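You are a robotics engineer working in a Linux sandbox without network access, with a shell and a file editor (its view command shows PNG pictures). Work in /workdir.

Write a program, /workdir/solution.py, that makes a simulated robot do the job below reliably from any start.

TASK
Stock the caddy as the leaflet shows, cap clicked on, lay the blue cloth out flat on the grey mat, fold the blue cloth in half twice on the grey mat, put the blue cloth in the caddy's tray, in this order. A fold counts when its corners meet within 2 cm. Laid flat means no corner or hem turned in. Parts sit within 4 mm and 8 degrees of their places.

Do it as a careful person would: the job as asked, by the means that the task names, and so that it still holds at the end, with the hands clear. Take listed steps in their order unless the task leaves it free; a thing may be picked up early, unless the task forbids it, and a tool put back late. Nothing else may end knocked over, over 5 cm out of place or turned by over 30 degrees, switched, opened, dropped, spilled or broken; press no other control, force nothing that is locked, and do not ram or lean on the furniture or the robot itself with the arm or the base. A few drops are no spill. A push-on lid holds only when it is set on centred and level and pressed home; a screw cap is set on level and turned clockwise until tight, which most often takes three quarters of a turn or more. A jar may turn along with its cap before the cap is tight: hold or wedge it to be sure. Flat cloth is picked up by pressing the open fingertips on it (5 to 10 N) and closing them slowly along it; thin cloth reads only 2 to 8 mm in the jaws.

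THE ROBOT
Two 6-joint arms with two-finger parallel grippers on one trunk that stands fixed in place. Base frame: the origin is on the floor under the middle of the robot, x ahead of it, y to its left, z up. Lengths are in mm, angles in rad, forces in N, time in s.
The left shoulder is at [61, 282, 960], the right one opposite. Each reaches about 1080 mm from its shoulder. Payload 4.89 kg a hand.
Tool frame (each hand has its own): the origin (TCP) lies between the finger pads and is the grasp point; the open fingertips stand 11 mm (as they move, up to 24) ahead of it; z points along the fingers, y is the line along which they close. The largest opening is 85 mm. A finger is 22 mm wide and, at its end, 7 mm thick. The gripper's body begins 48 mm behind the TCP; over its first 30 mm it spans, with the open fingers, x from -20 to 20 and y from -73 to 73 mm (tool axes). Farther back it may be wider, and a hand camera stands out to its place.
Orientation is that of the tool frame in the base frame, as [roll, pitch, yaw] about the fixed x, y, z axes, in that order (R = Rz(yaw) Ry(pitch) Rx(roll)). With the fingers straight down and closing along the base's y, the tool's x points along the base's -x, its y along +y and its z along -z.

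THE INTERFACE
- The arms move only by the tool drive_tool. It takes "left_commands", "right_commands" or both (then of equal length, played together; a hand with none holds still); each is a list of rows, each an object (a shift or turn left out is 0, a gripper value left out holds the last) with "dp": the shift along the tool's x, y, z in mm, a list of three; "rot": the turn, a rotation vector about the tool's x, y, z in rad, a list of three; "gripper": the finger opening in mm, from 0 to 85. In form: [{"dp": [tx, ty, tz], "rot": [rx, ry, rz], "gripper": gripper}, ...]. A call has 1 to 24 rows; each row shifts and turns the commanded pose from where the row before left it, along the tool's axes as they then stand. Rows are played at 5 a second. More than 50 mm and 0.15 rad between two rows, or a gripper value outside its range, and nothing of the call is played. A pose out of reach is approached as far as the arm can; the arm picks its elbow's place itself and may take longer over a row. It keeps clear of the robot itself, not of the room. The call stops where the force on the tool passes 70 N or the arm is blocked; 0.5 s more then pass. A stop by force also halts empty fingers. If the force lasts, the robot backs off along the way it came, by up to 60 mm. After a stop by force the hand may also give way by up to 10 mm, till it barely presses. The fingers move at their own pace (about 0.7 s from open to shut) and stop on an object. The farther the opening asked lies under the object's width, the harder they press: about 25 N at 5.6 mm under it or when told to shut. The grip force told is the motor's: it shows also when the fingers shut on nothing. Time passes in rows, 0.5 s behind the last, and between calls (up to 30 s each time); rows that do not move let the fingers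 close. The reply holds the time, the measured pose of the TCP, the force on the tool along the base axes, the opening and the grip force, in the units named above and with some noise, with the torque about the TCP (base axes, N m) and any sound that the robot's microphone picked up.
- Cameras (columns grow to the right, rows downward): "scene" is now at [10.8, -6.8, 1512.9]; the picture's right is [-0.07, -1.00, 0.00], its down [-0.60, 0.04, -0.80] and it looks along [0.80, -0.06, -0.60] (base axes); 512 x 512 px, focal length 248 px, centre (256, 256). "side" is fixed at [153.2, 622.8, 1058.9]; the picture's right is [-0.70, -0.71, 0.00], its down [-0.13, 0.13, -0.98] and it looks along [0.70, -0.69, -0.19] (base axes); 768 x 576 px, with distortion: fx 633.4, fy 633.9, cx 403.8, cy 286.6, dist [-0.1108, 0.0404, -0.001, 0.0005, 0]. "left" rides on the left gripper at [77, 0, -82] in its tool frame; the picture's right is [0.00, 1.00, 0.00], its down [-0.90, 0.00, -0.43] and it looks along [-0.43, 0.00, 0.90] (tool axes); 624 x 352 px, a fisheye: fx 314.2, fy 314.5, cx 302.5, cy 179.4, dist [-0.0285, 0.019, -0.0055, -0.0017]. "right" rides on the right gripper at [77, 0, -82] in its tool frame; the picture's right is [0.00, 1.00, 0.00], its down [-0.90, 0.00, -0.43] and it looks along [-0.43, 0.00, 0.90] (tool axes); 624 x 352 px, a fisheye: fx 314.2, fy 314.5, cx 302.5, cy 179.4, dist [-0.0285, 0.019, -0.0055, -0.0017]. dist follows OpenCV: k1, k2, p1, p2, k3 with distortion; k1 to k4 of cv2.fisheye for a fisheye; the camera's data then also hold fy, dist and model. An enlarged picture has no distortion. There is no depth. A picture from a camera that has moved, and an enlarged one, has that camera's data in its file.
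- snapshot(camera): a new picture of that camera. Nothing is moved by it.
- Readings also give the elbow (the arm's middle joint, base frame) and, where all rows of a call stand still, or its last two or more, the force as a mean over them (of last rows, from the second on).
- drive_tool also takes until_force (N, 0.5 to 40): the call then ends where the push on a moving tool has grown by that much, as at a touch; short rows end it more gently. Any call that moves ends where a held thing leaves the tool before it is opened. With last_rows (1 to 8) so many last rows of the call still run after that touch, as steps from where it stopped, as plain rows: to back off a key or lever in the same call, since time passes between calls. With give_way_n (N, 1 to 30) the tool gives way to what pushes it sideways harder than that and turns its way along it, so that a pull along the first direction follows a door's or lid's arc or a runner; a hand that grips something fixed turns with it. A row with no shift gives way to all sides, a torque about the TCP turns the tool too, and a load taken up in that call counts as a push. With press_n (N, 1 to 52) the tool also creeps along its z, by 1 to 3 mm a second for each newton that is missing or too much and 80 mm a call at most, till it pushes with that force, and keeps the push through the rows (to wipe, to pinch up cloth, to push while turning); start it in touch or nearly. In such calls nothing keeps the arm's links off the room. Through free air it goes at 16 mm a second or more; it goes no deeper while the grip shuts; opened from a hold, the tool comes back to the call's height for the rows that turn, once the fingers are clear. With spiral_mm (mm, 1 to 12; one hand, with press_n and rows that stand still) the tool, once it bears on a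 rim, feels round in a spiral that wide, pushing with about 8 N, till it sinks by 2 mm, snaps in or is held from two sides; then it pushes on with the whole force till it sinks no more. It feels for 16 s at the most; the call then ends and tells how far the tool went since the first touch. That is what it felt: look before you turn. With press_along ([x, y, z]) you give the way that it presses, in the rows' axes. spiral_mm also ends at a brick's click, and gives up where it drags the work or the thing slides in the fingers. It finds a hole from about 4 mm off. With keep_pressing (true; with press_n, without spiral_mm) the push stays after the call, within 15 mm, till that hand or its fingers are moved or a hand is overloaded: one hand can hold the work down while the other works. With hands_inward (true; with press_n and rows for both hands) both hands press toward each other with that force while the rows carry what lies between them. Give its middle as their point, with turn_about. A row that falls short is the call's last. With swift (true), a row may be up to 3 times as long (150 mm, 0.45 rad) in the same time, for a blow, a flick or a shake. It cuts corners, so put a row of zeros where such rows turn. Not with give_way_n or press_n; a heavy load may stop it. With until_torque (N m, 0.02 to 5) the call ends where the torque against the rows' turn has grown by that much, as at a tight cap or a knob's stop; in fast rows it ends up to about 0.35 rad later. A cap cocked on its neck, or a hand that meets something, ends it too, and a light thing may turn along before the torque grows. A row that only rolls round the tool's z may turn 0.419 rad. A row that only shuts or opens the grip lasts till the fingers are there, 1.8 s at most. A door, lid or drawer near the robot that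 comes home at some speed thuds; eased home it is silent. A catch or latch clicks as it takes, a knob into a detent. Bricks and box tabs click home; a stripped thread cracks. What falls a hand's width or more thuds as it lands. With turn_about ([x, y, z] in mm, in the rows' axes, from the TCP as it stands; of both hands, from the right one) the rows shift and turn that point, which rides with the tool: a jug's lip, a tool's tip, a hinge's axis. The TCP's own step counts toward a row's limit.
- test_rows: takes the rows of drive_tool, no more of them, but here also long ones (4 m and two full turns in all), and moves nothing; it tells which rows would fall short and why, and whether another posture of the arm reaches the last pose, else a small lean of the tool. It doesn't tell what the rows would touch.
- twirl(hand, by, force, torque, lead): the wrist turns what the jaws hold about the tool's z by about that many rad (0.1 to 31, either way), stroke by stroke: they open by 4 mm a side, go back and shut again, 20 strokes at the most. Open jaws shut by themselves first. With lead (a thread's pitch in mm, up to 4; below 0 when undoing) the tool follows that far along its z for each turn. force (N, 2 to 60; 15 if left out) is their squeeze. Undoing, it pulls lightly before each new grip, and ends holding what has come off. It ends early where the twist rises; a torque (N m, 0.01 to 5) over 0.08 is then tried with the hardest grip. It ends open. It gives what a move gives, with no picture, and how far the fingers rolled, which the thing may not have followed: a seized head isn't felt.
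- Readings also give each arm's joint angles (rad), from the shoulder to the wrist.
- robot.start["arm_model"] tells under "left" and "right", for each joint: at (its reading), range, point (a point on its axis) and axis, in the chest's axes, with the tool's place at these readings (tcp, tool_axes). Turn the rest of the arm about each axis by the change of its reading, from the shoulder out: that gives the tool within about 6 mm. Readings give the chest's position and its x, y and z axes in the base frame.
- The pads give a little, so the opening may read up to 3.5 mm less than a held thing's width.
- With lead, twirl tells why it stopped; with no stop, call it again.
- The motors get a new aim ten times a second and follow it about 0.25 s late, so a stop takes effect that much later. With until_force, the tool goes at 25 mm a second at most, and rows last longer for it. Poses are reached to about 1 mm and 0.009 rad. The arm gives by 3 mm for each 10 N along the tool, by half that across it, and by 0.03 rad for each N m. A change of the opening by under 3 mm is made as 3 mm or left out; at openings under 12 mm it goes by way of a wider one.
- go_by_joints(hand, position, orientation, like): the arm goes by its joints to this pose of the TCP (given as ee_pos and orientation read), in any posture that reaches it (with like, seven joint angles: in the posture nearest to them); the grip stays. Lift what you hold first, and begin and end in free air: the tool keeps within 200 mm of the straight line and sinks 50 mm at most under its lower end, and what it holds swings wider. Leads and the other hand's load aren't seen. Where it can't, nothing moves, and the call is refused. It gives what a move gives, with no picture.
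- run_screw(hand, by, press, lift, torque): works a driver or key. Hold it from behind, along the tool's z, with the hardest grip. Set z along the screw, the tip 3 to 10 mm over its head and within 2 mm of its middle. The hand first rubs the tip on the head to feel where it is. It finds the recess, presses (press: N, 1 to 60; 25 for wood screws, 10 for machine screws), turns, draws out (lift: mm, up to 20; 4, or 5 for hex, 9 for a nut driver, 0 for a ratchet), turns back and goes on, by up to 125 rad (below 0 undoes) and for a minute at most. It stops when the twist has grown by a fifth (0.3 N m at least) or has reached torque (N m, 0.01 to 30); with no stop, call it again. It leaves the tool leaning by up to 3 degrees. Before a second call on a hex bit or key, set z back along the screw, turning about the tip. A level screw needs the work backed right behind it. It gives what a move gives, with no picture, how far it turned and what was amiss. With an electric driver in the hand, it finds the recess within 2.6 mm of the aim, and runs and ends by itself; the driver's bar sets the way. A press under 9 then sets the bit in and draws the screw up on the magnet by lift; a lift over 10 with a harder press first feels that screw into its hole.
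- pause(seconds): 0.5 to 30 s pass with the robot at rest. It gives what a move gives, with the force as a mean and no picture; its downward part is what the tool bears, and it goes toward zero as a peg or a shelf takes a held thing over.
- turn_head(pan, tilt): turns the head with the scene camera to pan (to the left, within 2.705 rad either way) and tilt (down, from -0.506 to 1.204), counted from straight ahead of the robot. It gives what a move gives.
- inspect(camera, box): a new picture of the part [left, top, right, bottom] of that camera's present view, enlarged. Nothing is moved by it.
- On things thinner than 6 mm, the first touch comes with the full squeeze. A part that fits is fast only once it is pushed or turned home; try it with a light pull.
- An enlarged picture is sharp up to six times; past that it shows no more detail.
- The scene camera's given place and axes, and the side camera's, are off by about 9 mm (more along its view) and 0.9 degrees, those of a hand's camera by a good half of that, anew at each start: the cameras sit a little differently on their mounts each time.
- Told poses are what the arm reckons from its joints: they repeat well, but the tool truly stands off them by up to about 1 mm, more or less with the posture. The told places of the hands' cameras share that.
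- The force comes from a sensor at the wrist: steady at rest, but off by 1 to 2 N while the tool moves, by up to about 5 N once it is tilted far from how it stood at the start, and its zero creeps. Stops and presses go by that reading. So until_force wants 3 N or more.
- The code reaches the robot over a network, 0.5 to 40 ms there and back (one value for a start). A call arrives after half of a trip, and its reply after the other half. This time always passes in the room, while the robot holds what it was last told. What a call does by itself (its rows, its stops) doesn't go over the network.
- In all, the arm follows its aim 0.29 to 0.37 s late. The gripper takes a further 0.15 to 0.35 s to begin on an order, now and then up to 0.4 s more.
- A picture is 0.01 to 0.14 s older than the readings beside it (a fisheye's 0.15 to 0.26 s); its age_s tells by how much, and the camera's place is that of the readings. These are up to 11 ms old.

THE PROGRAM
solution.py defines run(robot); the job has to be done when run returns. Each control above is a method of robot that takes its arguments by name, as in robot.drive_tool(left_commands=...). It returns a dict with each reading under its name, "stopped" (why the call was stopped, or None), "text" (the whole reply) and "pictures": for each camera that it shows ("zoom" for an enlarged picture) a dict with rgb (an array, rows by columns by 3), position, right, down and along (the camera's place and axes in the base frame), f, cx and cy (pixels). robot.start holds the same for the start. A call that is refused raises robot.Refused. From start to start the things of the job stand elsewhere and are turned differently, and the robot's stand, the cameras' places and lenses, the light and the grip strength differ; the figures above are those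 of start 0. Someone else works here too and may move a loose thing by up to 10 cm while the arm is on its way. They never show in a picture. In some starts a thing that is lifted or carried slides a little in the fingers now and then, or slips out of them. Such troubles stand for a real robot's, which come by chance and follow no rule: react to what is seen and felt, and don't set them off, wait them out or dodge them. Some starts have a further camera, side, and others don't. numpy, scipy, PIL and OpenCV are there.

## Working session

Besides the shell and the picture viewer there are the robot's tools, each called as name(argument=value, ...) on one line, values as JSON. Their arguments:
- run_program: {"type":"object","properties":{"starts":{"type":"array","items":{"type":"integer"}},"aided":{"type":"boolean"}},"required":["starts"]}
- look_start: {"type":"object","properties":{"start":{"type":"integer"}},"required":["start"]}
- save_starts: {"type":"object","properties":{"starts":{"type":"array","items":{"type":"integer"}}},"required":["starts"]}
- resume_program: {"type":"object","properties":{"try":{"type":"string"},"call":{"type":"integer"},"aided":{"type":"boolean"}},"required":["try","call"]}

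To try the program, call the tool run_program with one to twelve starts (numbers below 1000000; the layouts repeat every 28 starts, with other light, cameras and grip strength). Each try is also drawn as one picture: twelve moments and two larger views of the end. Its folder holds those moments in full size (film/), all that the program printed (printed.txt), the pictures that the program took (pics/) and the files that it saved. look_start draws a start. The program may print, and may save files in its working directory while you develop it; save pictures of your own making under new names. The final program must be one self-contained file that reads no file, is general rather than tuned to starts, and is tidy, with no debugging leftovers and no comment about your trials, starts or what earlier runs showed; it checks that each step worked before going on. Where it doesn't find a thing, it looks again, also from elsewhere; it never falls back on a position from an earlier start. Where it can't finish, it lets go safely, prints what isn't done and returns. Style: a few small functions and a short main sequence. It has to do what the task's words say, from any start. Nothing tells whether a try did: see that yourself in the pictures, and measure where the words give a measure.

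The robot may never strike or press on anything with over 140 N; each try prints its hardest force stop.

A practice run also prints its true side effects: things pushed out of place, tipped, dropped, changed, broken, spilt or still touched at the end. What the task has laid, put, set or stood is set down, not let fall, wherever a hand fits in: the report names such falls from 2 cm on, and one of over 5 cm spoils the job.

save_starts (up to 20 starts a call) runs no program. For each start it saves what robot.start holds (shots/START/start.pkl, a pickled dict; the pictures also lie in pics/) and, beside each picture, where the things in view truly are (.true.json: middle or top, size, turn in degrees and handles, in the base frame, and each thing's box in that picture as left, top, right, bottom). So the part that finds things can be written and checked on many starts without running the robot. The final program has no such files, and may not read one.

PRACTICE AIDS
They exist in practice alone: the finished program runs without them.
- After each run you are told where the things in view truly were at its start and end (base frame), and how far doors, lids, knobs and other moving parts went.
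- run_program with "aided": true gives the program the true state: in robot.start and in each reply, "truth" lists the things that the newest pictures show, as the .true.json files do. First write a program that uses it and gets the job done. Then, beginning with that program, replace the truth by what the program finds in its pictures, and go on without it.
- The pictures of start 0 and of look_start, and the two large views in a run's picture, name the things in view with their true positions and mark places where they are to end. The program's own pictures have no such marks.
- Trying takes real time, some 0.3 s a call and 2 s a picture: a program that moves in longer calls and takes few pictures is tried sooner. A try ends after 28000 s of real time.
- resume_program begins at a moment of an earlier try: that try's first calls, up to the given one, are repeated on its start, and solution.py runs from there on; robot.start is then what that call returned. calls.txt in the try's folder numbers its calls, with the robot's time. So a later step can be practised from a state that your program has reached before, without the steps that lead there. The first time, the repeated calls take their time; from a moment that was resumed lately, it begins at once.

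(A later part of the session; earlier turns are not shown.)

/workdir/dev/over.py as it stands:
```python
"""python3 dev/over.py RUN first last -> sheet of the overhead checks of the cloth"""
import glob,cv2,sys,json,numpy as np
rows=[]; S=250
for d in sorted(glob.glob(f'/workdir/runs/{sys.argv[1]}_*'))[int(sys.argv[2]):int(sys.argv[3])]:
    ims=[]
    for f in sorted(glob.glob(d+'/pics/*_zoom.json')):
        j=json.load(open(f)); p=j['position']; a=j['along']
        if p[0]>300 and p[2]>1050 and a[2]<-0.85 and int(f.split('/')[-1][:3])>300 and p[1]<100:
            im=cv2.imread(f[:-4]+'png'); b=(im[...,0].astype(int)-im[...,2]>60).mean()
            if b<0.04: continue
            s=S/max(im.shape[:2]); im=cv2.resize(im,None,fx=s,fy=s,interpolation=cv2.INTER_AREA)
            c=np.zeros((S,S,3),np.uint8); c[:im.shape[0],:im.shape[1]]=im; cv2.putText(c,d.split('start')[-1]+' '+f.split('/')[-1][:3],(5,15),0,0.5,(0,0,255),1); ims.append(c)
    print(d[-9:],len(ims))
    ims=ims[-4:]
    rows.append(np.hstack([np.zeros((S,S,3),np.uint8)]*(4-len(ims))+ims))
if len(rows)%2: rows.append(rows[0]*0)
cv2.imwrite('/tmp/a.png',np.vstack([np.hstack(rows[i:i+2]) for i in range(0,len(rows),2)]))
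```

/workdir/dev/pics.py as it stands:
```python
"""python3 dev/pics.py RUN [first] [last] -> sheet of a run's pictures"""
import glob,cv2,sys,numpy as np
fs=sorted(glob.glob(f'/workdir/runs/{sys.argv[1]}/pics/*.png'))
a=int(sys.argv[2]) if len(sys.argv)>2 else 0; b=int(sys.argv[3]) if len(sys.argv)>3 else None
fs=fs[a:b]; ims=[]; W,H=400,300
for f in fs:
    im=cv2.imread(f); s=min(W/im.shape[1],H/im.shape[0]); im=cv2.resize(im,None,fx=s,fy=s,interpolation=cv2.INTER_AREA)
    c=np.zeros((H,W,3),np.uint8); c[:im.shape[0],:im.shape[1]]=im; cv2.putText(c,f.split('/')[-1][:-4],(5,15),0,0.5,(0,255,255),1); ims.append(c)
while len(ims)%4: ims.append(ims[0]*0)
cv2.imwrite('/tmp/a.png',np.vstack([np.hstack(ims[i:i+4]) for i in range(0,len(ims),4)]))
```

View /tmp/a.png

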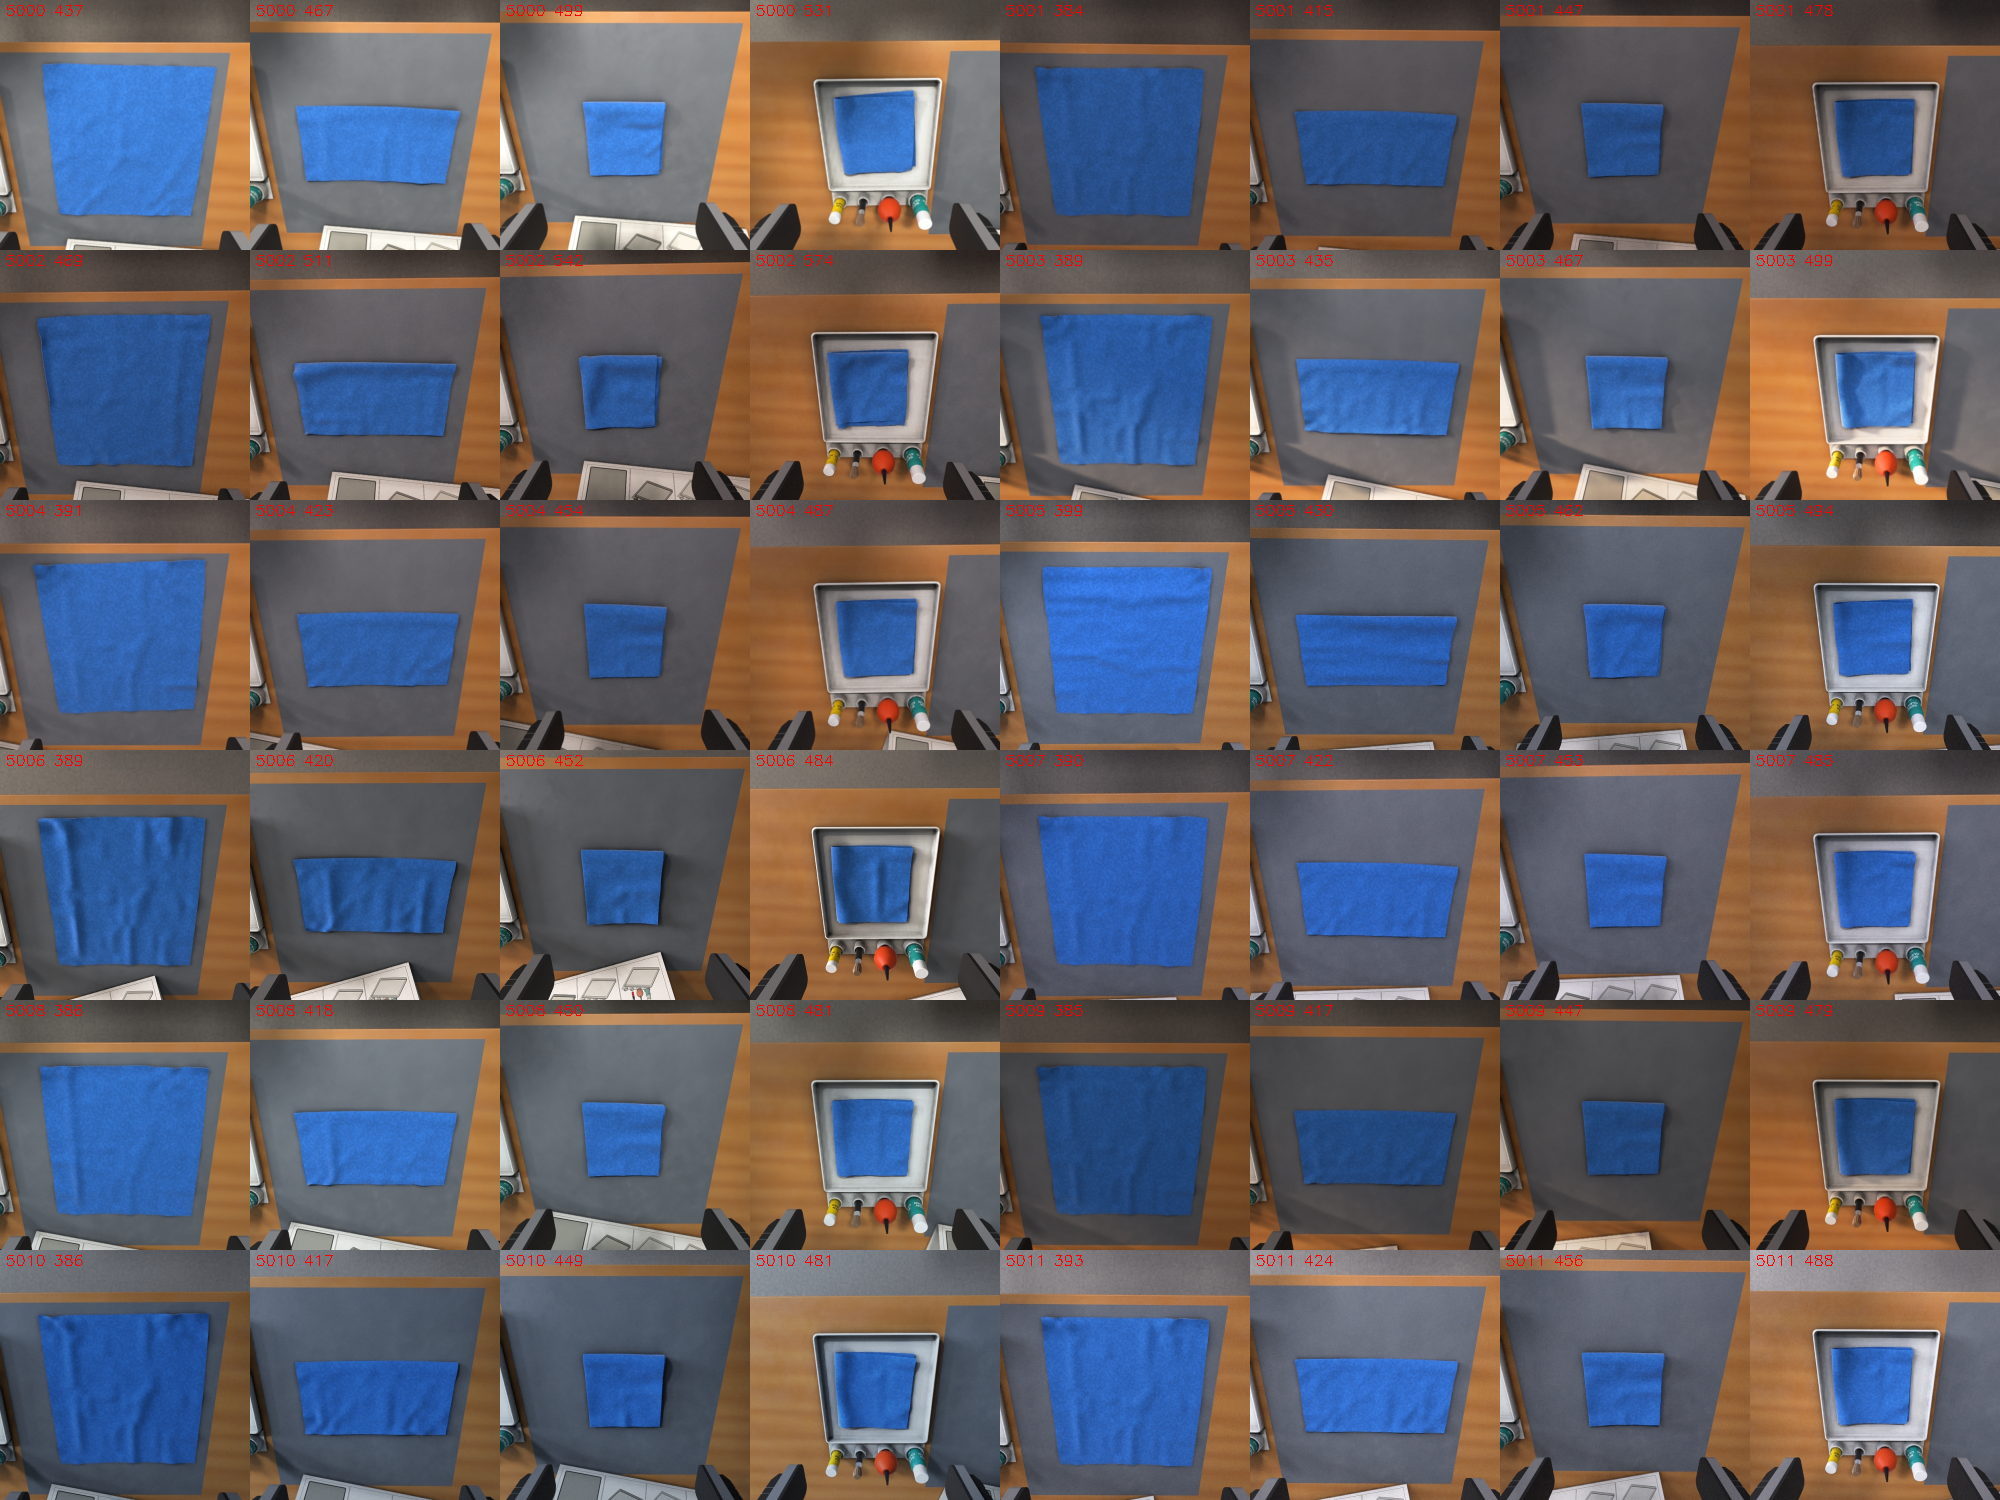

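```bash
cd /workdir; python3 - <<'PY'
import cv2,numpy as np
ims=[]
for n in (469,511,542,574):
    im=cv2.imread(f'runs/103_start5002/pics/{n}_zoom.png'); s=700/max(im.shape[:2]); im=cv2.resize(im,None,fx=s,fy=s,interpolation=cv2.INTER_AREA)
    c=np.zeros((700,700,3),np.uint8); c[:im.shape[0],:im.shape[1]]=im; cv2.putText(c,str(n),(5,15),0,0.5,(0,255,255),1); ims.append(c)
cv2.imwrite('/tmp/a.png',np.vstack([np.hstack(ims[:2]),np.hstack(ims[2:])]))
PY
```

```text
(no output)
```

View /tmp/a.png

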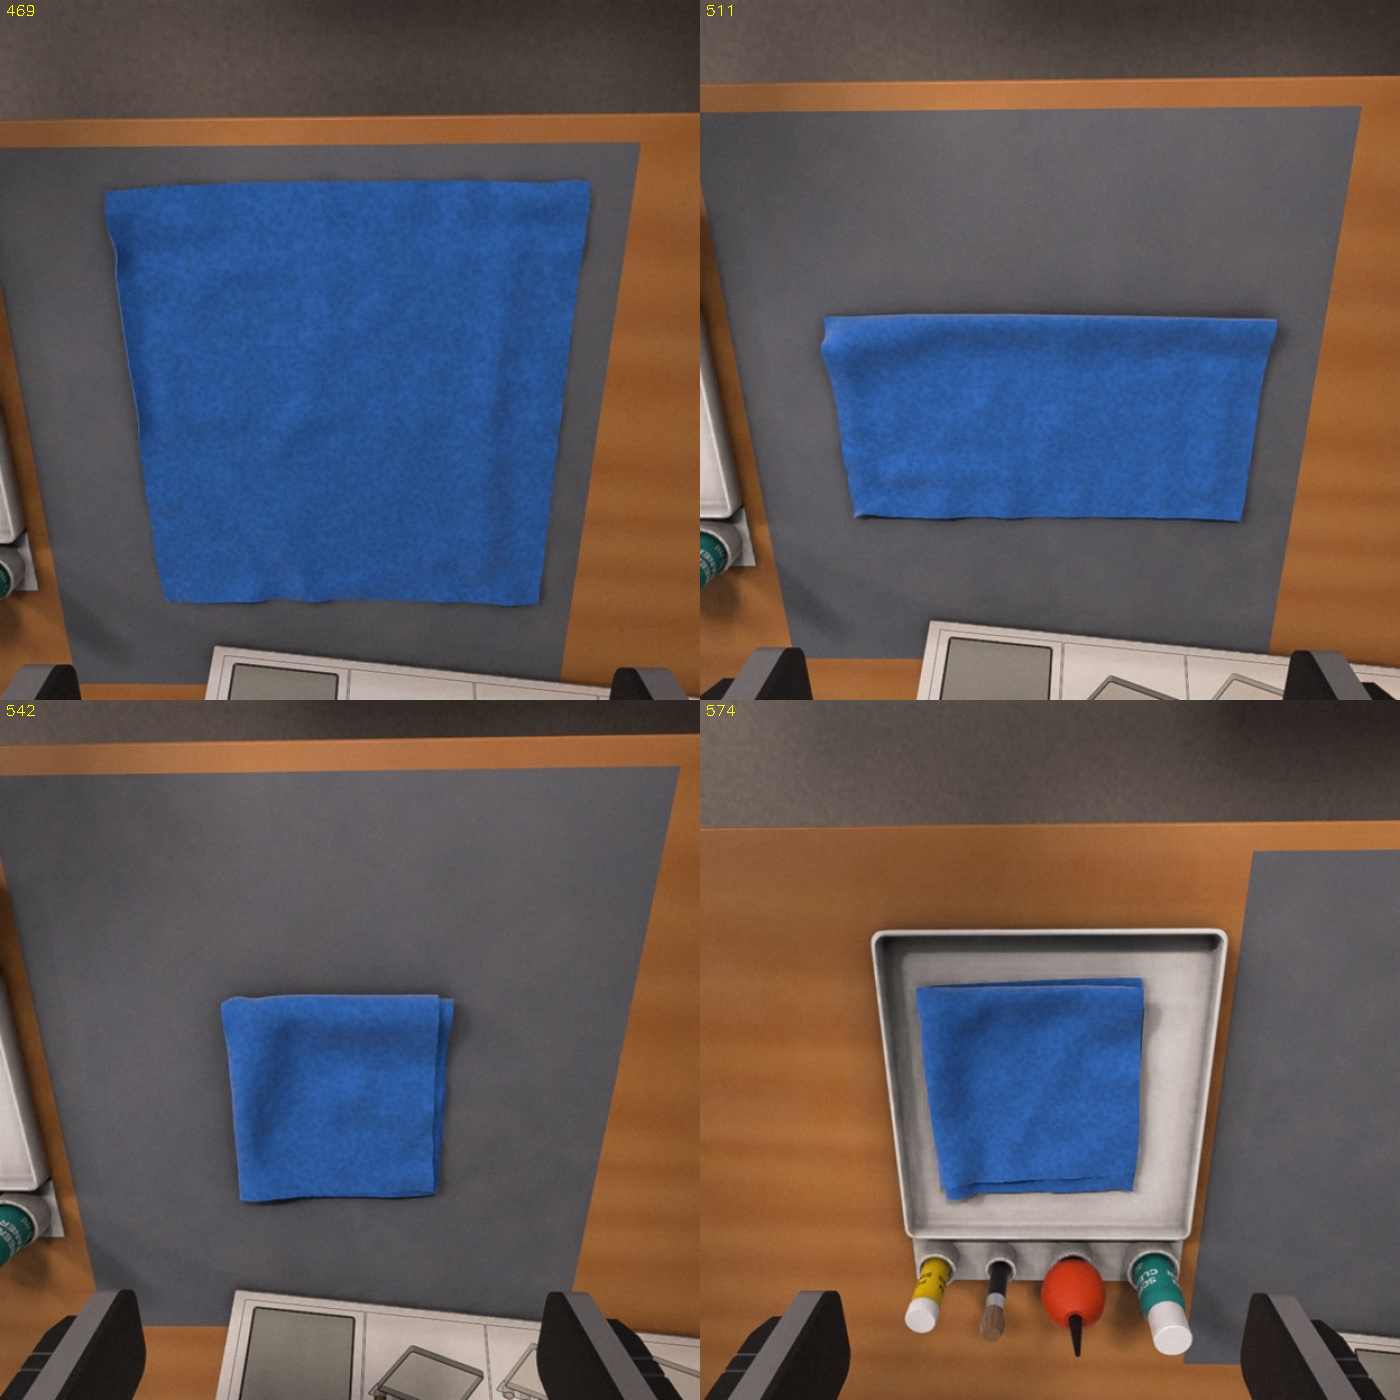

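run_program(starts=[5012,5013,5014,5015,5016,5017,5018,5019,5020,5021,5022,5023])

```text
start 5012: the program ran to its end; ended at 800 s after 419 calls; force stops 0; side effects: none; picture: runs/104_start5012/film.png
truly, at the start (base frame, mm): screen cleaner middle [870.0, 331.0, 786.0], turned -112.0 degrees; dust blower middle [939.0, 270.0, 796.0], turned -98.0 degrees; lens brush middle [836.0, 212.0, 787.0], turned -99.0 degrees; swab tube middle [947.0, 328.0, 781.0], turned -90.0 degrees; sprayer cap middle [975.0, 194.0, 753.0], turned -81.0 degrees; blue cloth middle [756.0, 256.0, 757.0], its own corners [[801.0, 354.0, 741.0], [755.0, 279.0, 741.0], [644.0, 172.0, 741.0], [820.0, 243.0, 741.0]], 21% lying open; grey mat top [825.0, -50.0, 740.0], turned -90.0 degrees; caddy's tray top [775.0, -372.0, 744.0], turned -90.0 degrees; screen care caddy middle [800.0, -372.0, 753.0], turned -90.0 degrees
truly, at the end (base frame, mm): screen cleaner middle [907.0, -289.0, 790.0], turned -101.0 degrees; dust blower middle [907.0, -352.0, 800.0], turned -98.0 degrees; lens brush middle [908.0, -408.0, 791.0], turned -100.0 degrees; swab tube middle [907.0, -458.0, 785.0], turned -105.0 degrees; sprayer cap middle [907.0, -289.0, 829.0], turned -78.0 degrees; blue cloth middle [771.0, -373.0, 748.0], its own corners [[838.0, -301.0, 745.0], [841.0, -302.0, 752.0], [839.0, -296.0, 749.0], [833.0, -296.0, 746.0]], 26% lying open; grey mat top [825.0, -50.0, 740.0], turned -90.0 degrees; caddy's tray top [774.0, -372.0, 744.0], turned -90.0 degrees; screen care caddy middle [799.0, -372.0, 753.0], turned -90.0 degrees

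start 5013: the program ran to its end; ended at 819 s after 435 calls; force stops 0; side effects: none; picture: runs/104_start5013/film.png
truly, at the start (base frame, mm): screen cleaner middle [1001.0, 185.0, 786.0], turned -68.0 degrees; dust blower middle [864.0, 264.0, 796.0], turned -91.0 degrees; lens brush middle [948.0, 209.0, 787.0], turned -77.0 degrees; swab tube middle [855.0, 364.0, 781.0], turned -53.0 degrees; sprayer cap middle [856.0, 199.0, 753.0], turned -101.0 degrees; blue cloth middle [756.0, 256.0, 757.0], its own corners [[801.0, 354.0, 741.0], [755.0, 279.0, 741.0], [644.0, 172.0, 741.0], [820.0, 243.0, 741.0]], 21% lying open; grey mat top [825.0, -50.0, 740.0], turned -90.0 degrees; caddy's tray top [775.0, -372.0, 744.0], turned -90.0 degrees; screen care caddy middle [800.0, -372.0, 753.0], turned -90.0 degrees
truly, at the end (base frame, mm): screen cleaner middle [908.0, -291.0, 790.0], turned -67.0 degrees; dust blower middle [909.0, -354.0, 800.0], turned -91.0 degrees; lens brush middle [908.0, -409.0, 791.0], turned -78.0 degrees; swab tube middle [908.0, -458.0, 785.0], turned -53.0 degrees; sprayer cap middle [908.0, -291.0, 829.0], turned -132.0 degrees; blue cloth middle [770.0, -377.0, 748.0], its own corners [[837.0, -304.0, 745.0], [838.0, -307.0, 755.0], [833.0, -300.0, 746.0], [830.0, -298.0, 745.0]], 26% lying open; grey mat top [825.0, -50.0, 740.0], turned -90.0 degrees; caddy's tray top [775.0, -372.0, 744.0], turned -90.0 degrees; screen care caddy middle [800.0, -372.0, 753.0], turned -90.0 degrees

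start 5014: the program ran to its end; ended at 822 s after 433 calls; force stops 0; side effects: none; picture: runs/104_start5014/film.png
truly, at the start (base frame, mm): screen cleaner middle [837.0, 355.0, 786.0], turned -72.0 degrees; dust blower middle [867.0, 267.0, 796.0], turned -64.0 degrees; lens brush middle [825.0, 197.0, 787.0], turned -100.0 degrees; swab tube middle [951.0, 243.0, 781.0], turned -56.0 degrees; sprayer cap middle [921.0, 175.0, 753.0], turned -79.0 degrees; blue cloth middle [756.0, 256.0, 757.0], its own corners [[801.0, 354.0, 741.0], [755.0, 279.0, 741.0], [644.0, 172.0, 741.0], [820.0, 243.0, 741.0]], 21% lying open; grey mat top [825.0, -50.0, 740.0], turned -90.0 degrees; caddy's tray top [775.0, -372.0, 744.0], turned -90.0 degrees; screen care caddy middle [800.0, -372.0, 753.0], turned -90.0 degrees
truly, at the end (base frame, mm): screen cleaner middle [906.0, -291.0, 790.0], turned -72.0 degrees; dust blower middle [907.0, -353.0, 800.0], turned -64.0 degrees; lens brush middle [907.0, -410.0, 791.0], turned -100.0 degrees; swab tube middle [907.0, -458.0, 785.0], turned -56.0 degrees; sprayer cap middle [906.0, -291.0, 829.0], turned -77.0 degrees; blue cloth middle [774.0, -373.0, 748.0], its own corners [[847.0, -306.0, 745.0], [847.0, -305.0, 754.0], [848.0, -300.0, 748.0], [842.0, -300.0, 745.0]], 25% lying open; grey mat top [825.0, -50.0, 740.0], turned -90.0 degrees; caddy's tray top [773.0, -373.0, 744.0], turned -90.0 degrees; screen care caddy middle [798.0, -373.0, 753.0], turned -90.0 degrees

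start 5015: the program ran to its end; ended at 829 s after 429 calls; force stops 0; side effects: none; picture: runs/104_start5015/film.png
truly, at the start (base frame, mm): screen cleaner middle [1017.0, 274.0, 786.0], turned -91.0 degrees; dust blower middle [879.0, 230.0, 796.0], turned -98.0 degrees; lens brush middle [944.0, 190.0, 787.0], turned -130.0 degrees; swab tube middle [958.0, 297.0, 781.0], turned -54.0 degrees; sprayer cap middle [826.0, 161.0, 753.0], turned -88.0 degrees; blue cloth middle [756.0, 256.0, 757.0], its own corners [[801.0, 354.0, 741.0], [755.0, 279.0, 741.0], [644.0, 172.0, 741.0], [820.0, 243.0, 741.0]], 21% lying open; grey mat top [825.0, -50.0, 740.0], turned -90.0 degrees; caddy's tray top [775.0, -372.0, 744.0], turned -90.0 degrees; screen care caddy middle [800.0, -372.0, 753.0], turned -90.0 degrees
truly, at the end (base frame, mm): screen cleaner middle [908.0, -290.0, 790.0], turned -92.0 degrees; dust blower middle [909.0, -353.0, 800.0], turned -99.0 degrees; lens brush middle [908.0, -409.0, 791.0], turned -130.0 degrees; swab tube middle [909.0, -458.0, 785.0], turned -54.0 degrees; sprayer cap middle [908.0, -290.0, 829.0], turned -89.0 degrees; blue cloth middle [772.0, -375.0, 748.0], its own corners [[842.0, -305.0, 745.0], [840.0, -305.0, 754.0], [840.0, -300.0, 751.0], [837.0, -299.0, 745.0]], 26% lying open; grey mat top [825.0, -50.0, 740.0], turned -90.0 degrees; caddy's tray top [775.0, -372.0, 744.0], turned -90.0 degrees; screen care caddy middle [800.0, -372.0, 753.0], turned -90.0 degrees

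start 5016: the program ran to its end; ended at 871 s after 449 calls; force stops 0; side effects: none; picture: runs/104_start5016/film.png
truly, at the start (base frame, mm): screen cleaner middle [833.0, 322.0, 786.0], turned -112.0 degrees; dust blower middle [911.0, 234.0, 796.0], turned -111.0 degrees; lens brush middle [918.0, 172.0, 787.0], turned -79.0 degrees; swab tube middle [946.0, 350.0, 781.0], turned -123.0 degrees; sprayer cap middle [835.0, 187.0, 753.0], turned -81.0 degrees; blue cloth middle [756.0, 256.0, 757.0], its own corners [[801.0, 354.0, 741.0], [755.0, 279.0, 741.0], [644.0, 172.0, 741.0], [820.0, 243.0, 741.0]], 21% lying open; grey mat top [825.0, -50.0, 740.0], turned -90.0 degrees; caddy's tray top [775.0, -372.0, 744.0], turned -90.0 degrees; screen care caddy middle [800.0, -372.0, 753.0], turned -90.0 degrees
truly, at the end (base frame, mm): screen cleaner middle [909.0, -290.0, 790.0], turned -112.0 degrees; dust blower middle [909.0, -353.0, 800.0], turned -111.0 degrees; lens brush middle [909.0, -408.0, 791.0], turned -80.0 degrees; swab tube middle [909.0, -459.0, 785.0], turned -123.0 degrees; sprayer cap middle [909.0, -290.0, 829.0], turned -79.0 degrees; blue cloth middle [774.0, -380.0, 748.0], its own corners [[846.0, -307.0, 749.0], [838.0, -303.0, 748.0], [843.0, -305.0, 748.0], [839.0, -314.0, 745.0]], 26% lying open; grey mat top [825.0, -50.0, 740.0], turned -90.0 degrees; caddy's tray top [775.0, -372.0, 744.0], turned -90.0 degrees; screen care caddy middle [800.0, -372.0, 753.0], turned -90.0 degrees

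start 5017: the program ran to its end; ended at 813 s after 423 calls; force stops 0; side effects: none; picture: runs/104_start5017/film.png
truly, at the start (base frame, mm): screen cleaner middle [871.0, 349.0, 786.0], turned -117.0 degrees; dust blower middle [857.0, 277.0, 796.0], turned -107.0 degrees; lens brush middle [900.0, 216.0, 787.0], turned -90.0 degrees; swab tube middle [1006.0, 361.0, 781.0], turned -85.0 degrees; sprayer cap middle [865.0, 166.0, 753.0], turned -99.0 degrees; blue cloth middle [756.0, 256.0, 757.0], its own corners [[801.0, 354.0, 741.0], [755.0, 279.0, 741.0], [644.0, 172.0, 741.0], [820.0, 243.0, 741.0]], 21% lying open; grey mat top [825.0, -50.0, 740.0], turned -90.0 degrees; caddy's tray top [775.0, -372.0, 744.0], turned -90.0 degrees; screen care caddy middle [800.0, -372.0, 753.0], turned -90.0 degrees
truly, at the end (base frame, mm): screen cleaner middle [910.0, -290.0, 790.0], turned -118.0 degrees; dust blower middle [909.0, -353.0, 800.0], turned -107.0 degrees; lens brush middle [909.0, -408.0, 791.0], turned -89.0 degrees; swab tube middle [909.0, -458.0, 785.0], turned -85.0 degrees; sprayer cap middle [910.0, -290.0, 829.0], turned -100.0 degrees; blue cloth middle [773.0, -372.0, 748.0], its own corners [[843.0, -303.0, 745.0], [842.0, -303.0, 757.0], [841.0, -299.0, 755.0], [840.0, -297.0, 748.0]], 26% lying open; grey mat top [825.0, -50.0, 740.0], turned -90.0 degrees; caddy's tray top [775.0, -372.0, 744.0], turned -90.0 degrees; screen care caddy middle [800.0, -372.0, 753.0], turned -90.0 degrees

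start 5018: the program ran to its end; ended at 857 s after 437 calls; force stops 0; side effects: none; picture: runs/104_start5018/film.png
truly, at the start (base frame, mm): screen cleaner middle [945.0, 303.0, 786.0], turned -123.0 degrees; dust blower middle [941.0, 228.0, 796.0], turned -82.0 degrees; lens brush middle [830.0, 167.0, 787.0], turned -58.0 degrees; swab tube middle [824.0, 351.0, 781.0], turned -59.0 degrees; sprayer cap middle [848.0, 224.0, 753.0], turned -79.0 degrees; blue cloth middle [756.0, 256.0, 757.0], its own corners [[801.0, 354.0, 741.0], [755.0, 279.0, 741.0], [644.0, 172.0, 741.0], [820.0, 243.0, 741.0]], 21% lying open; grey mat top [825.0, -50.0, 740.0], turned -90.0 degrees; caddy's tray top [775.0, -372.0, 744.0], turned -90.0 degrees
truly, at the end (base frame, mm): screen cleaner middle [906.0, -290.0, 790.0], turned -123.0 degrees; dust blower middle [908.0, -352.0, 800.0], turned -81.0 degrees; lens brush middle [907.0, -408.0, 791.0], turned -58.0 degrees; swab tube middle [907.0, -459.0, 785.0], turned -59.0 degrees; sprayer cap middle [906.0, -290.0, 829.0], turned -77.0 degrees; blue cloth middle [773.0, -380.0, 748.0], its own corners [[845.0, -312.0, 745.0], [844.0, -312.0, 754.0], [846.0, -307.0, 748.0], [839.0, -306.0, 747.0]], 25% lying open; grey mat top [825.0, -50.0, 740.0], turned -90.0 degrees; caddy's tray top [774.0, -372.0, 744.0], turned -90.0 degrees; screen care caddy middle [799.0, -372.0, 753.0], turned -90.0 degrees

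start 5019: the program ran to its end; ended at 832 s after 420 calls; force stops 0; side effects: none; picture: runs/104_start5019/film.png
truly, at the start (base frame, mm): screen cleaner middle [868.0, 356.0, 786.0], turned -71.0 degrees; dust blower middle [886.0, 280.0, 796.0], turned -78.0 degrees; lens brush middle [824.0, 203.0, 787.0], turned -101.0 degrees; swab tube middle [1014.0, 339.0, 781.0], turned -62.0 degrees; sprayer cap middle [878.0, 191.0, 753.0], turned -72.0 degrees; blue cloth middle [756.0, 256.0, 757.0], its own corners [[801.0, 354.0, 741.0], [755.0, 279.0, 741.0], [644.0, 172.0, 741.0], [820.0, 243.0, 741.0]], 21% lying open; grey mat top [825.0, -50.0, 740.0], turned -90.0 degrees; caddy's tray top [775.0, -372.0, 744.0], turned -90.0 degrees
truly, at the end (base frame, mm): screen cleaner middle [906.0, -290.0, 790.0], turned -72.0 degrees; dust blower middle [909.0, -353.0, 800.0], turned -78.0 degrees; lens brush middle [908.0, -409.0, 791.0], turned -100.0 degrees; swab tube middle [907.0, -459.0, 785.0], turned -61.0 degrees; sprayer cap middle [906.0, -290.0, 829.0], turned -73.0 degrees; blue cloth middle [774.0, -373.0, 748.0], its own corners [[847.0, -306.0, 745.0], [844.0, -306.0, 755.0], [846.0, -301.0, 749.0], [843.0, -301.0, 747.0]], 25% lying open; grey mat top [825.0, -50.0, 740.0], turned -90.0 degrees; caddy's tray top [774.0, -373.0, 744.0], turned -90.0 degrees; screen care caddy middle [799.0, -372.0, 753.0], turned -90.0 degrees

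start 5020: the program ran to its end; ended at 890 s after 483 calls; force stops 0; side effects: none; picture: runs/104_start5020/film.png
truly, at the start (base frame, mm): screen cleaner middle [841.0, 284.0, 786.0], turned -52.0 degrees; dust blower middle [947.0, 229.0, 796.0], turned -85.0 degrees; lens brush middle [868.0, 213.0, 787.0], turned -62.0 degrees; swab tube middle [917.0, 282.0, 781.0], turned -92.0 degrees; sprayer cap middle [823.0, 184.0, 753.0], turned -79.0 degrees; blue cloth middle [756.0, 256.0, 757.0], its own corners [[801.0, 354.0, 741.0], [755.0, 279.0, 741.0], [644.0, 172.0, 741.0], [820.0, 243.0, 741.0]], 21% lying open; grey mat top [825.0, -50.0, 740.0], turned -90.0 degrees; caddy's tray top [775.0, -372.0, 744.0], turned -90.0 degrees
truly, at the end (base frame, mm): screen cleaner middle [908.0, -291.0, 790.0], turned -52.0 degrees; dust blower middle [908.0, -353.0, 800.0], turned -85.0 degrees; lens brush middle [908.0, -409.0, 791.0], turned 12.0 degrees; swab tube middle [908.0, -459.0, 785.0], turned -94.0 degrees; sprayer cap middle [908.0, -291.0, 829.0], turned -78.0 degrees; blue cloth middle [770.0, -370.0, 748.0], its own corners [[844.0, -309.0, 745.0], [833.0, -297.0, 754.0], [844.0, -297.0, 746.0], [841.0, -298.0, 745.0]], 26% lying open; grey mat top [825.0, -50.0, 740.0], turned -90.0 degrees; caddy's tray top [775.0, -372.0, 744.0], turned -90.0 degrees; screen care caddy middle [800.0, -372.0, 753.0], turned -90.0 degrees

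start 5021: the program ran to its end; ended at 835 s after 435 calls; force stops 0; side effects: none; picture: runs/104_start5021/film.png
truly, at the start (base frame, mm): screen cleaner middle [833.0, 190.0, 786.0], turned -98.0 degrees; dust blower middle [927.0, 246.0, 796.0], turned -68.0 degrees; lens brush middle [978.0, 187.0, 787.0], turned -103.0 degrees; swab tube middle [858.0, 281.0, 781.0], turned -81.0 degrees; sprayer cap middle [899.0, 161.0, 753.0], turned -85.0 degrees; blue cloth middle [756.0, 256.0, 757.0], its own corners [[801.0, 354.0, 741.0], [755.0, 279.0, 741.0], [644.0, 172.0, 741.0], [820.0, 243.0, 741.0]], 21% lying open; grey mat top [825.0, -50.0, 740.0], turned -90.0 degrees; caddy's tray top [775.0, -372.0, 744.0], turned -90.0 degrees
truly, at the end (base frame, mm): screen cleaner middle [907.0, -290.0, 790.0], turned -99.0 degrees; dust blower middle [907.0, -352.0, 800.0], turned -69.0 degrees; lens brush middle [907.0, -409.0, 791.0], turned -102.0 degrees; swab tube middle [907.0, -459.0, 785.0], turned -80.0 degrees; sprayer cap middle [907.0, -290.0, 829.0], turned -84.0 degrees; blue cloth middle [772.0, -381.0, 748.0], its own corners [[843.0, -312.0, 745.0], [842.0, -312.0, 753.0], [843.0, -307.0, 749.0], [836.0, -305.0, 747.0]], 26% lying open; grey mat top [825.0, -50.0, 740.0], turned -90.0 degrees; caddy's tray top [774.0, -372.0, 744.0], turned -90.0 degrees; screen care caddy middle [799.0, -372.0, 753.0], turned -90.0 degrees

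start 5022: the program ran to its end; ended at 818 s after 436 calls; force stops 0; side effects: none; picture: runs/104_start5022/film.png
truly, at the start (base frame, mm): screen cleaner middle [850.0, 239.0, 786.0], turned -103.0 degrees; dust blower middle [923.0, 257.0, 796.0], turned -53.0 degrees; lens brush middle [946.0, 166.0, 787.0], turned -95.0 degrees; swab tube middle [1038.0, 342.0, 781.0], turned -116.0 degrees; sprayer cap middle [884.0, 161.0, 753.0], turned -74.0 degrees; blue cloth middle [756.0, 256.0, 757.0], its own corners [[801.0, 354.0, 741.0], [755.0, 279.0, 741.0], [644.0, 172.0, 741.0], [820.0, 243.0, 741.0]], 21% lying open; grey mat top [825.0, -50.0, 740.0], turned -90.0 degrees; caddy's tray top [775.0, -372.0, 744.0], turned -90.0 degrees; screen care caddy middle [800.0, -372.0, 753.0], turned -90.0 degrees
truly, at the end (base frame, mm): screen cleaner middle [907.0, -288.0, 790.0], turned -103.0 degrees; dust blower middle [909.0, -351.0, 800.0], turned -53.0 degrees; lens brush middle [909.0, -407.0, 791.0], turned -95.0 degrees; swab tube middle [909.0, -458.0, 785.0], turned -116.0 degrees; sprayer cap middle [907.0, -288.0, 829.0], turned -75.0 degrees; blue cloth middle [774.0, -374.0, 748.0], its own corners [[846.0, -306.0, 745.0], [845.0, -305.0, 754.0], [845.0, -300.0, 749.0], [839.0, -299.0, 747.0]], 25% lying open; grey mat top [825.0, -50.0, 740.0], turned -90.0 degrees; caddy's tray top [775.0, -372.0, 744.0], turned -90.0 degrees; screen care caddy middle [800.0, -372.0, 753.0], turned -90.0 degrees

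start 5023: the program ran to its end; ended at 874 s after 452 calls; force stops 0; side effects: none; picture: runs/104_start5023/film.png
truly, at the start (base frame, mm): screen cleaner middle [1026.0, 309.0, 786.0], turned -79.0 degrees; dust blower middle [897.0, 282.0, 796.0], turned -85.0 degrees; lens brush middle [806.0, 174.0, 787.0], turned -102.0 degrees; swab tube middle [957.0, 357.0, 781.0], turned -78.0 degrees; sprayer cap middle [937.0, 170.0, 753.0], turned -103.0 degrees; blue cloth middle [756.0, 256.0, 757.0], its own corners [[801.0, 354.0, 741.0], [755.0, 279.0, 741.0], [644.0, 172.0, 741.0], [820.0, 243.0, 741.0]], 21% lying open; grey mat top [825.0, -50.0, 740.0], turned -90.0 degrees; caddy's tray top [775.0, -372.0, 744.0], turned -90.0 degrees
truly, at the end (base frame, mm): screen cleaner middle [908.0, -289.0, 790.0], turned -79.0 degrees; dust blower middle [909.0, -352.0, 800.0], turned -84.0 degrees; lens brush middle [908.0, -409.0, 791.0], turned -102.0 degrees; swab tube middle [908.0, -458.0, 785.0], turned -79.0 degrees; sprayer cap middle [908.0, -289.0, 829.0], turned -102.0 degrees; blue cloth middle [775.0, -375.0, 748.0], its own corners [[848.0, -308.0, 745.0], [845.0, -306.0, 757.0], [846.0, -302.0, 748.0], [842.0, -302.0, 748.0]], 25% lying open; grey mat top [825.0, -50.0, 740.0], turned -90.0 degrees; caddy's tray top [775.0, -372.0, 744.0], turned -90.0 degrees; screen care caddy middle [800.0, -372.0, 753.0], turned -90.0 degrees
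```

```bash
cd /workdir; for d in runs/104_*; do cat $d/printed.txt; done; python3 dev/over.py 104 0 12; head -5 runs/104_start5020/calls.txt; grep -il "left the tool\|slip\|thud" runs/10[34]_*/calls.txt
```

```text
start5012 4
start5013 4
start5014 4
start5015 4
start5016 4
start5017 4
start5018 4
start5019 4
start5020 4
start5021 4
start5022 4
start5023 4
1 1.5 s drive_tool
2 3.5 s drive_tool
3 4.5 s turn_head
4 4.5 s snapshot
5 4.7 s inspect
```

View /tmp/a.png

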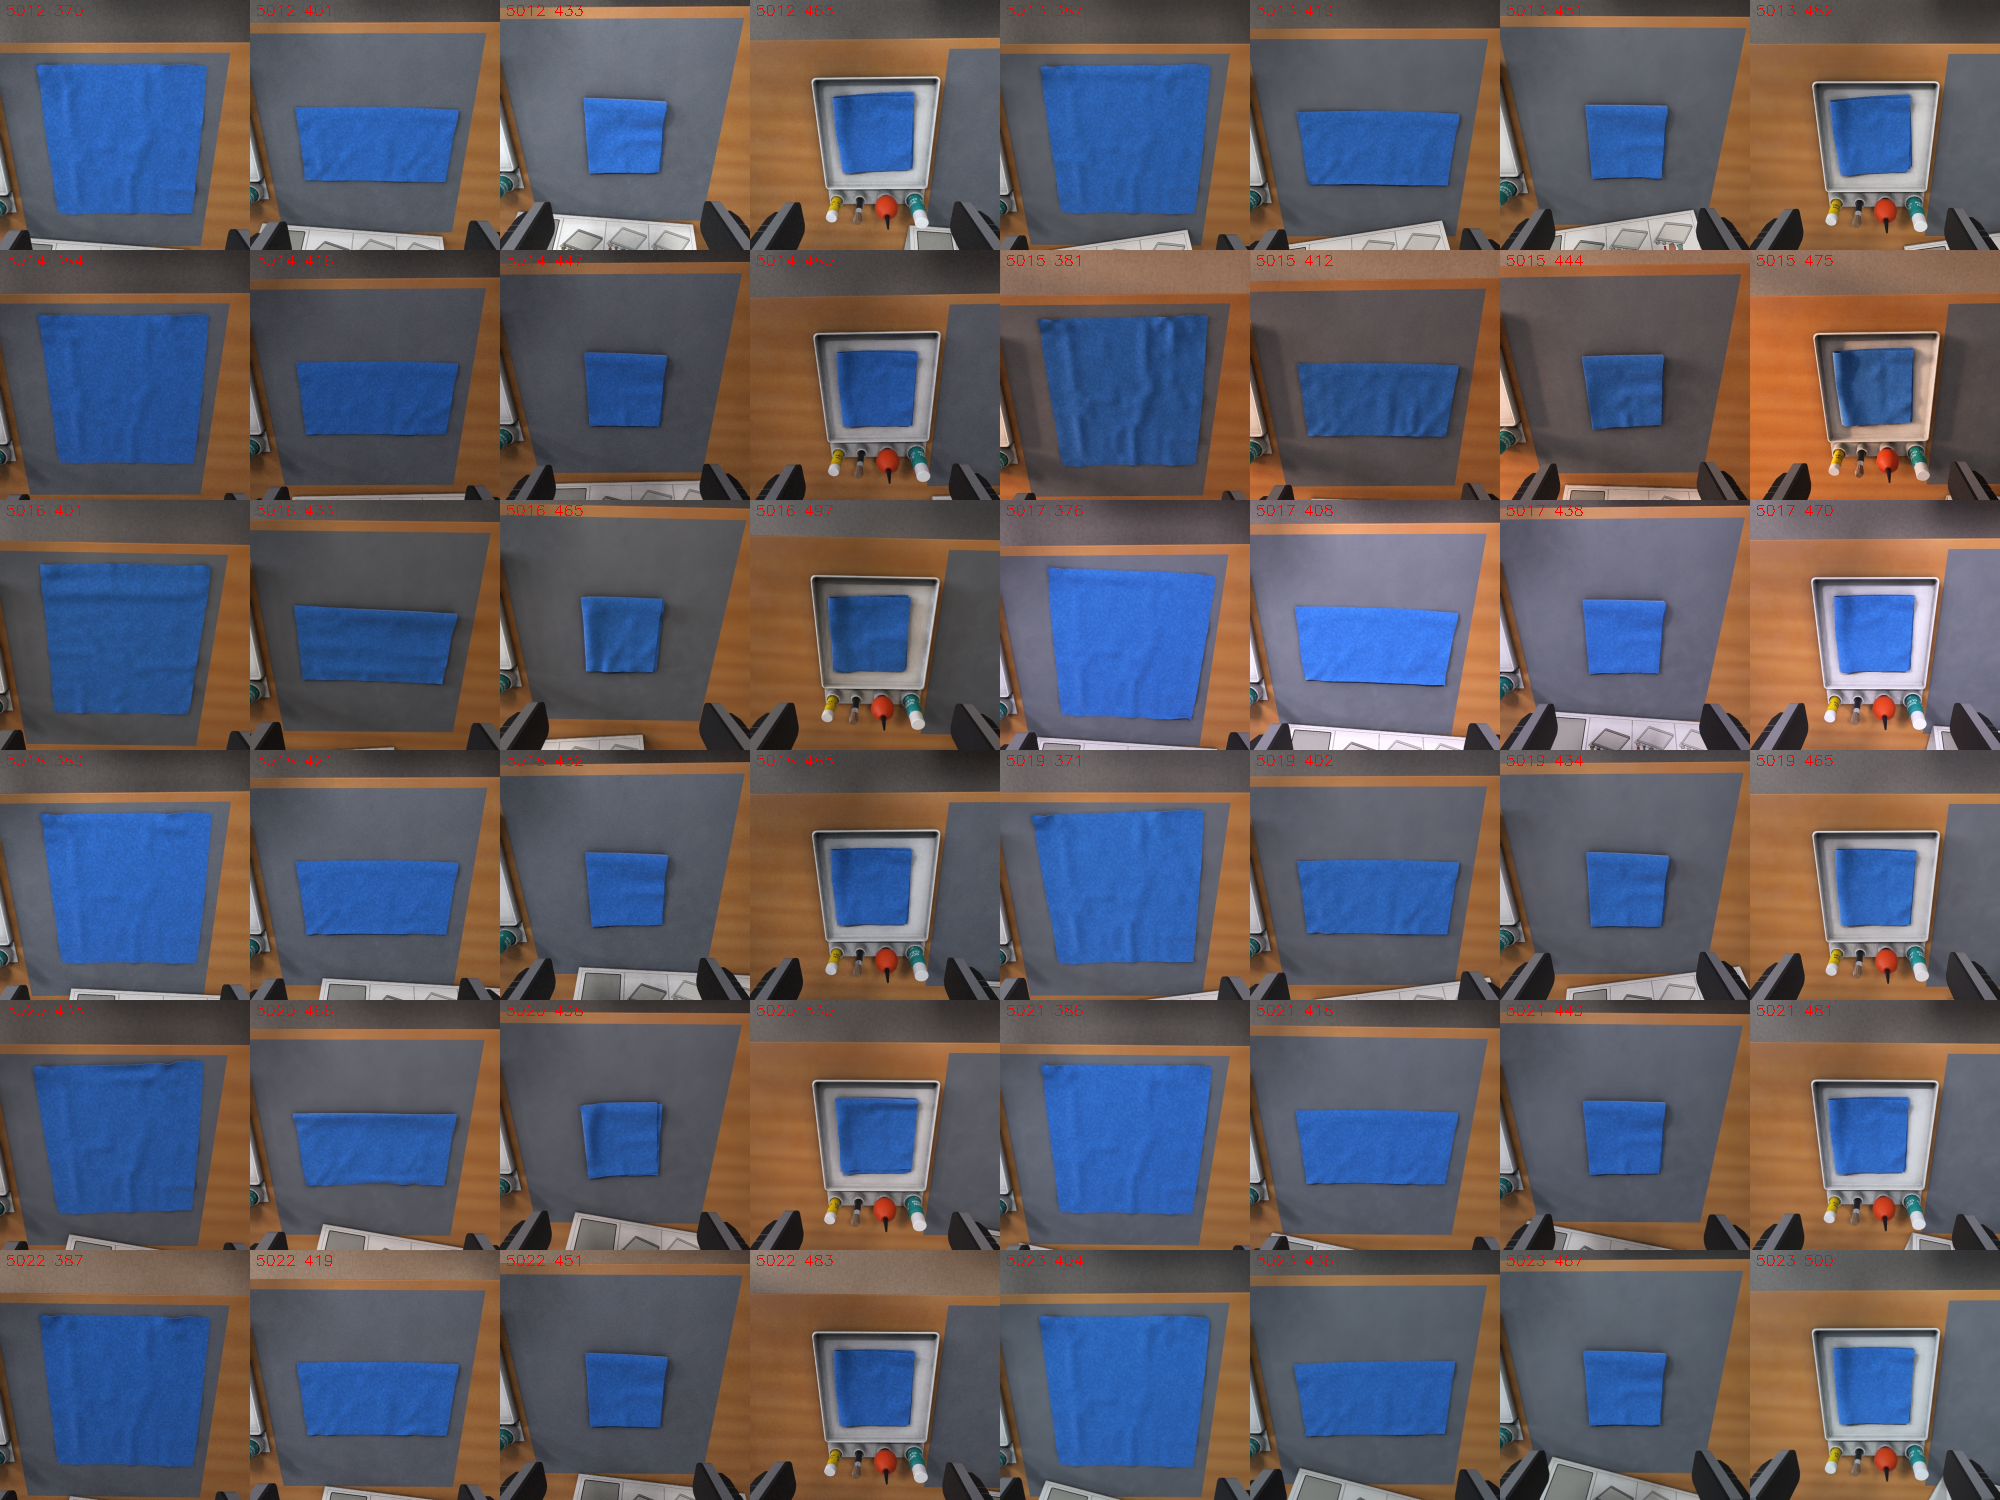

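```bash
cd /workdir; python3 - <<'PY'
import glob
for d in sorted(glob.glob('runs/10[34]_*')):
    L=[l.split() for l in open(d+'/calls.txt')]
    print(d[-4:],len(L),L[-1][1])
PY
ls runs/104_start5020/pics | grep png | sed -n 30,110p | tr '\n' ' '; python3 dev/pics.py 104_start5020 36 72
```

```text
5000 483 952.0
5001 433 831.3
5002 525 1014.0
5003 451 855.2
5004 439 825.4
5005 447 850.2
5006 437 812.9
5007 437 820.2
5008 435 825.1
5009 433 808.1
5010 434 824.1
5011 442 848.6
5012 419 799.7
5013 435 819.2
5014 433 821.8
5015 429 829.1
5016 449 871.4
5017 423 813.2
5018 437 856.5
5019 420 831.5
5020 483 889.9
5021 435 834.9
5022 436 817.6
5023 452 873.6
138_zoom.png 141_right.png 142_zoom.png 155_right.png 166_zoom.png 170_left.png 171_zoom.png 189_zoom.png 192_right.png 193_zoom.png 202_right.png 205_right.png 206_right.png 216_zoom.png 219_left.png 220_zoom.png 238_left.png 239_zoom.png 242_left.png 243_zoom.png 263_right.png 264_zoom.png 267_right.png 268_zoom.png 271_right.png 272_zoom.png 275_right.png 276_zoom.png 279_zoom.png 280_zoom.png 281_zoom.png 284_right.png 285_zoom.png 303_zoom.png 307_right.png 308_zoom.png 315_right.png 318_right.png 319_right.png 330_zoom.png 333_zoom.png 336_right.png 337_zoom.png 346_right.png 349_right.png 350_right.png 361_zoom.png 362_zoom.png 363_zoom.png 366_zoom.png 367_zoom.png 387_zoom.png 388_zoom.png 391_zoom.png 392_zoom.png 403_zoom.png 406_zoom.png 407_zoom.png 418_zoom.png 435_zoom.png 437_zoom.png 440_zoom.png 441_zoom.png 452_zoom.png 466_zoom.png 468_zoom.png 472_zoom.png 473_zoom.png 483_zoom.png 498_zoom.png 500_zoom.png 501_zoom.png 504_zoom.png 513_zoom.png 522_right.png 530_zoom.png 532_zoom.png 533_zoom.png 534_zoom.png 535_zoom.png 
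```

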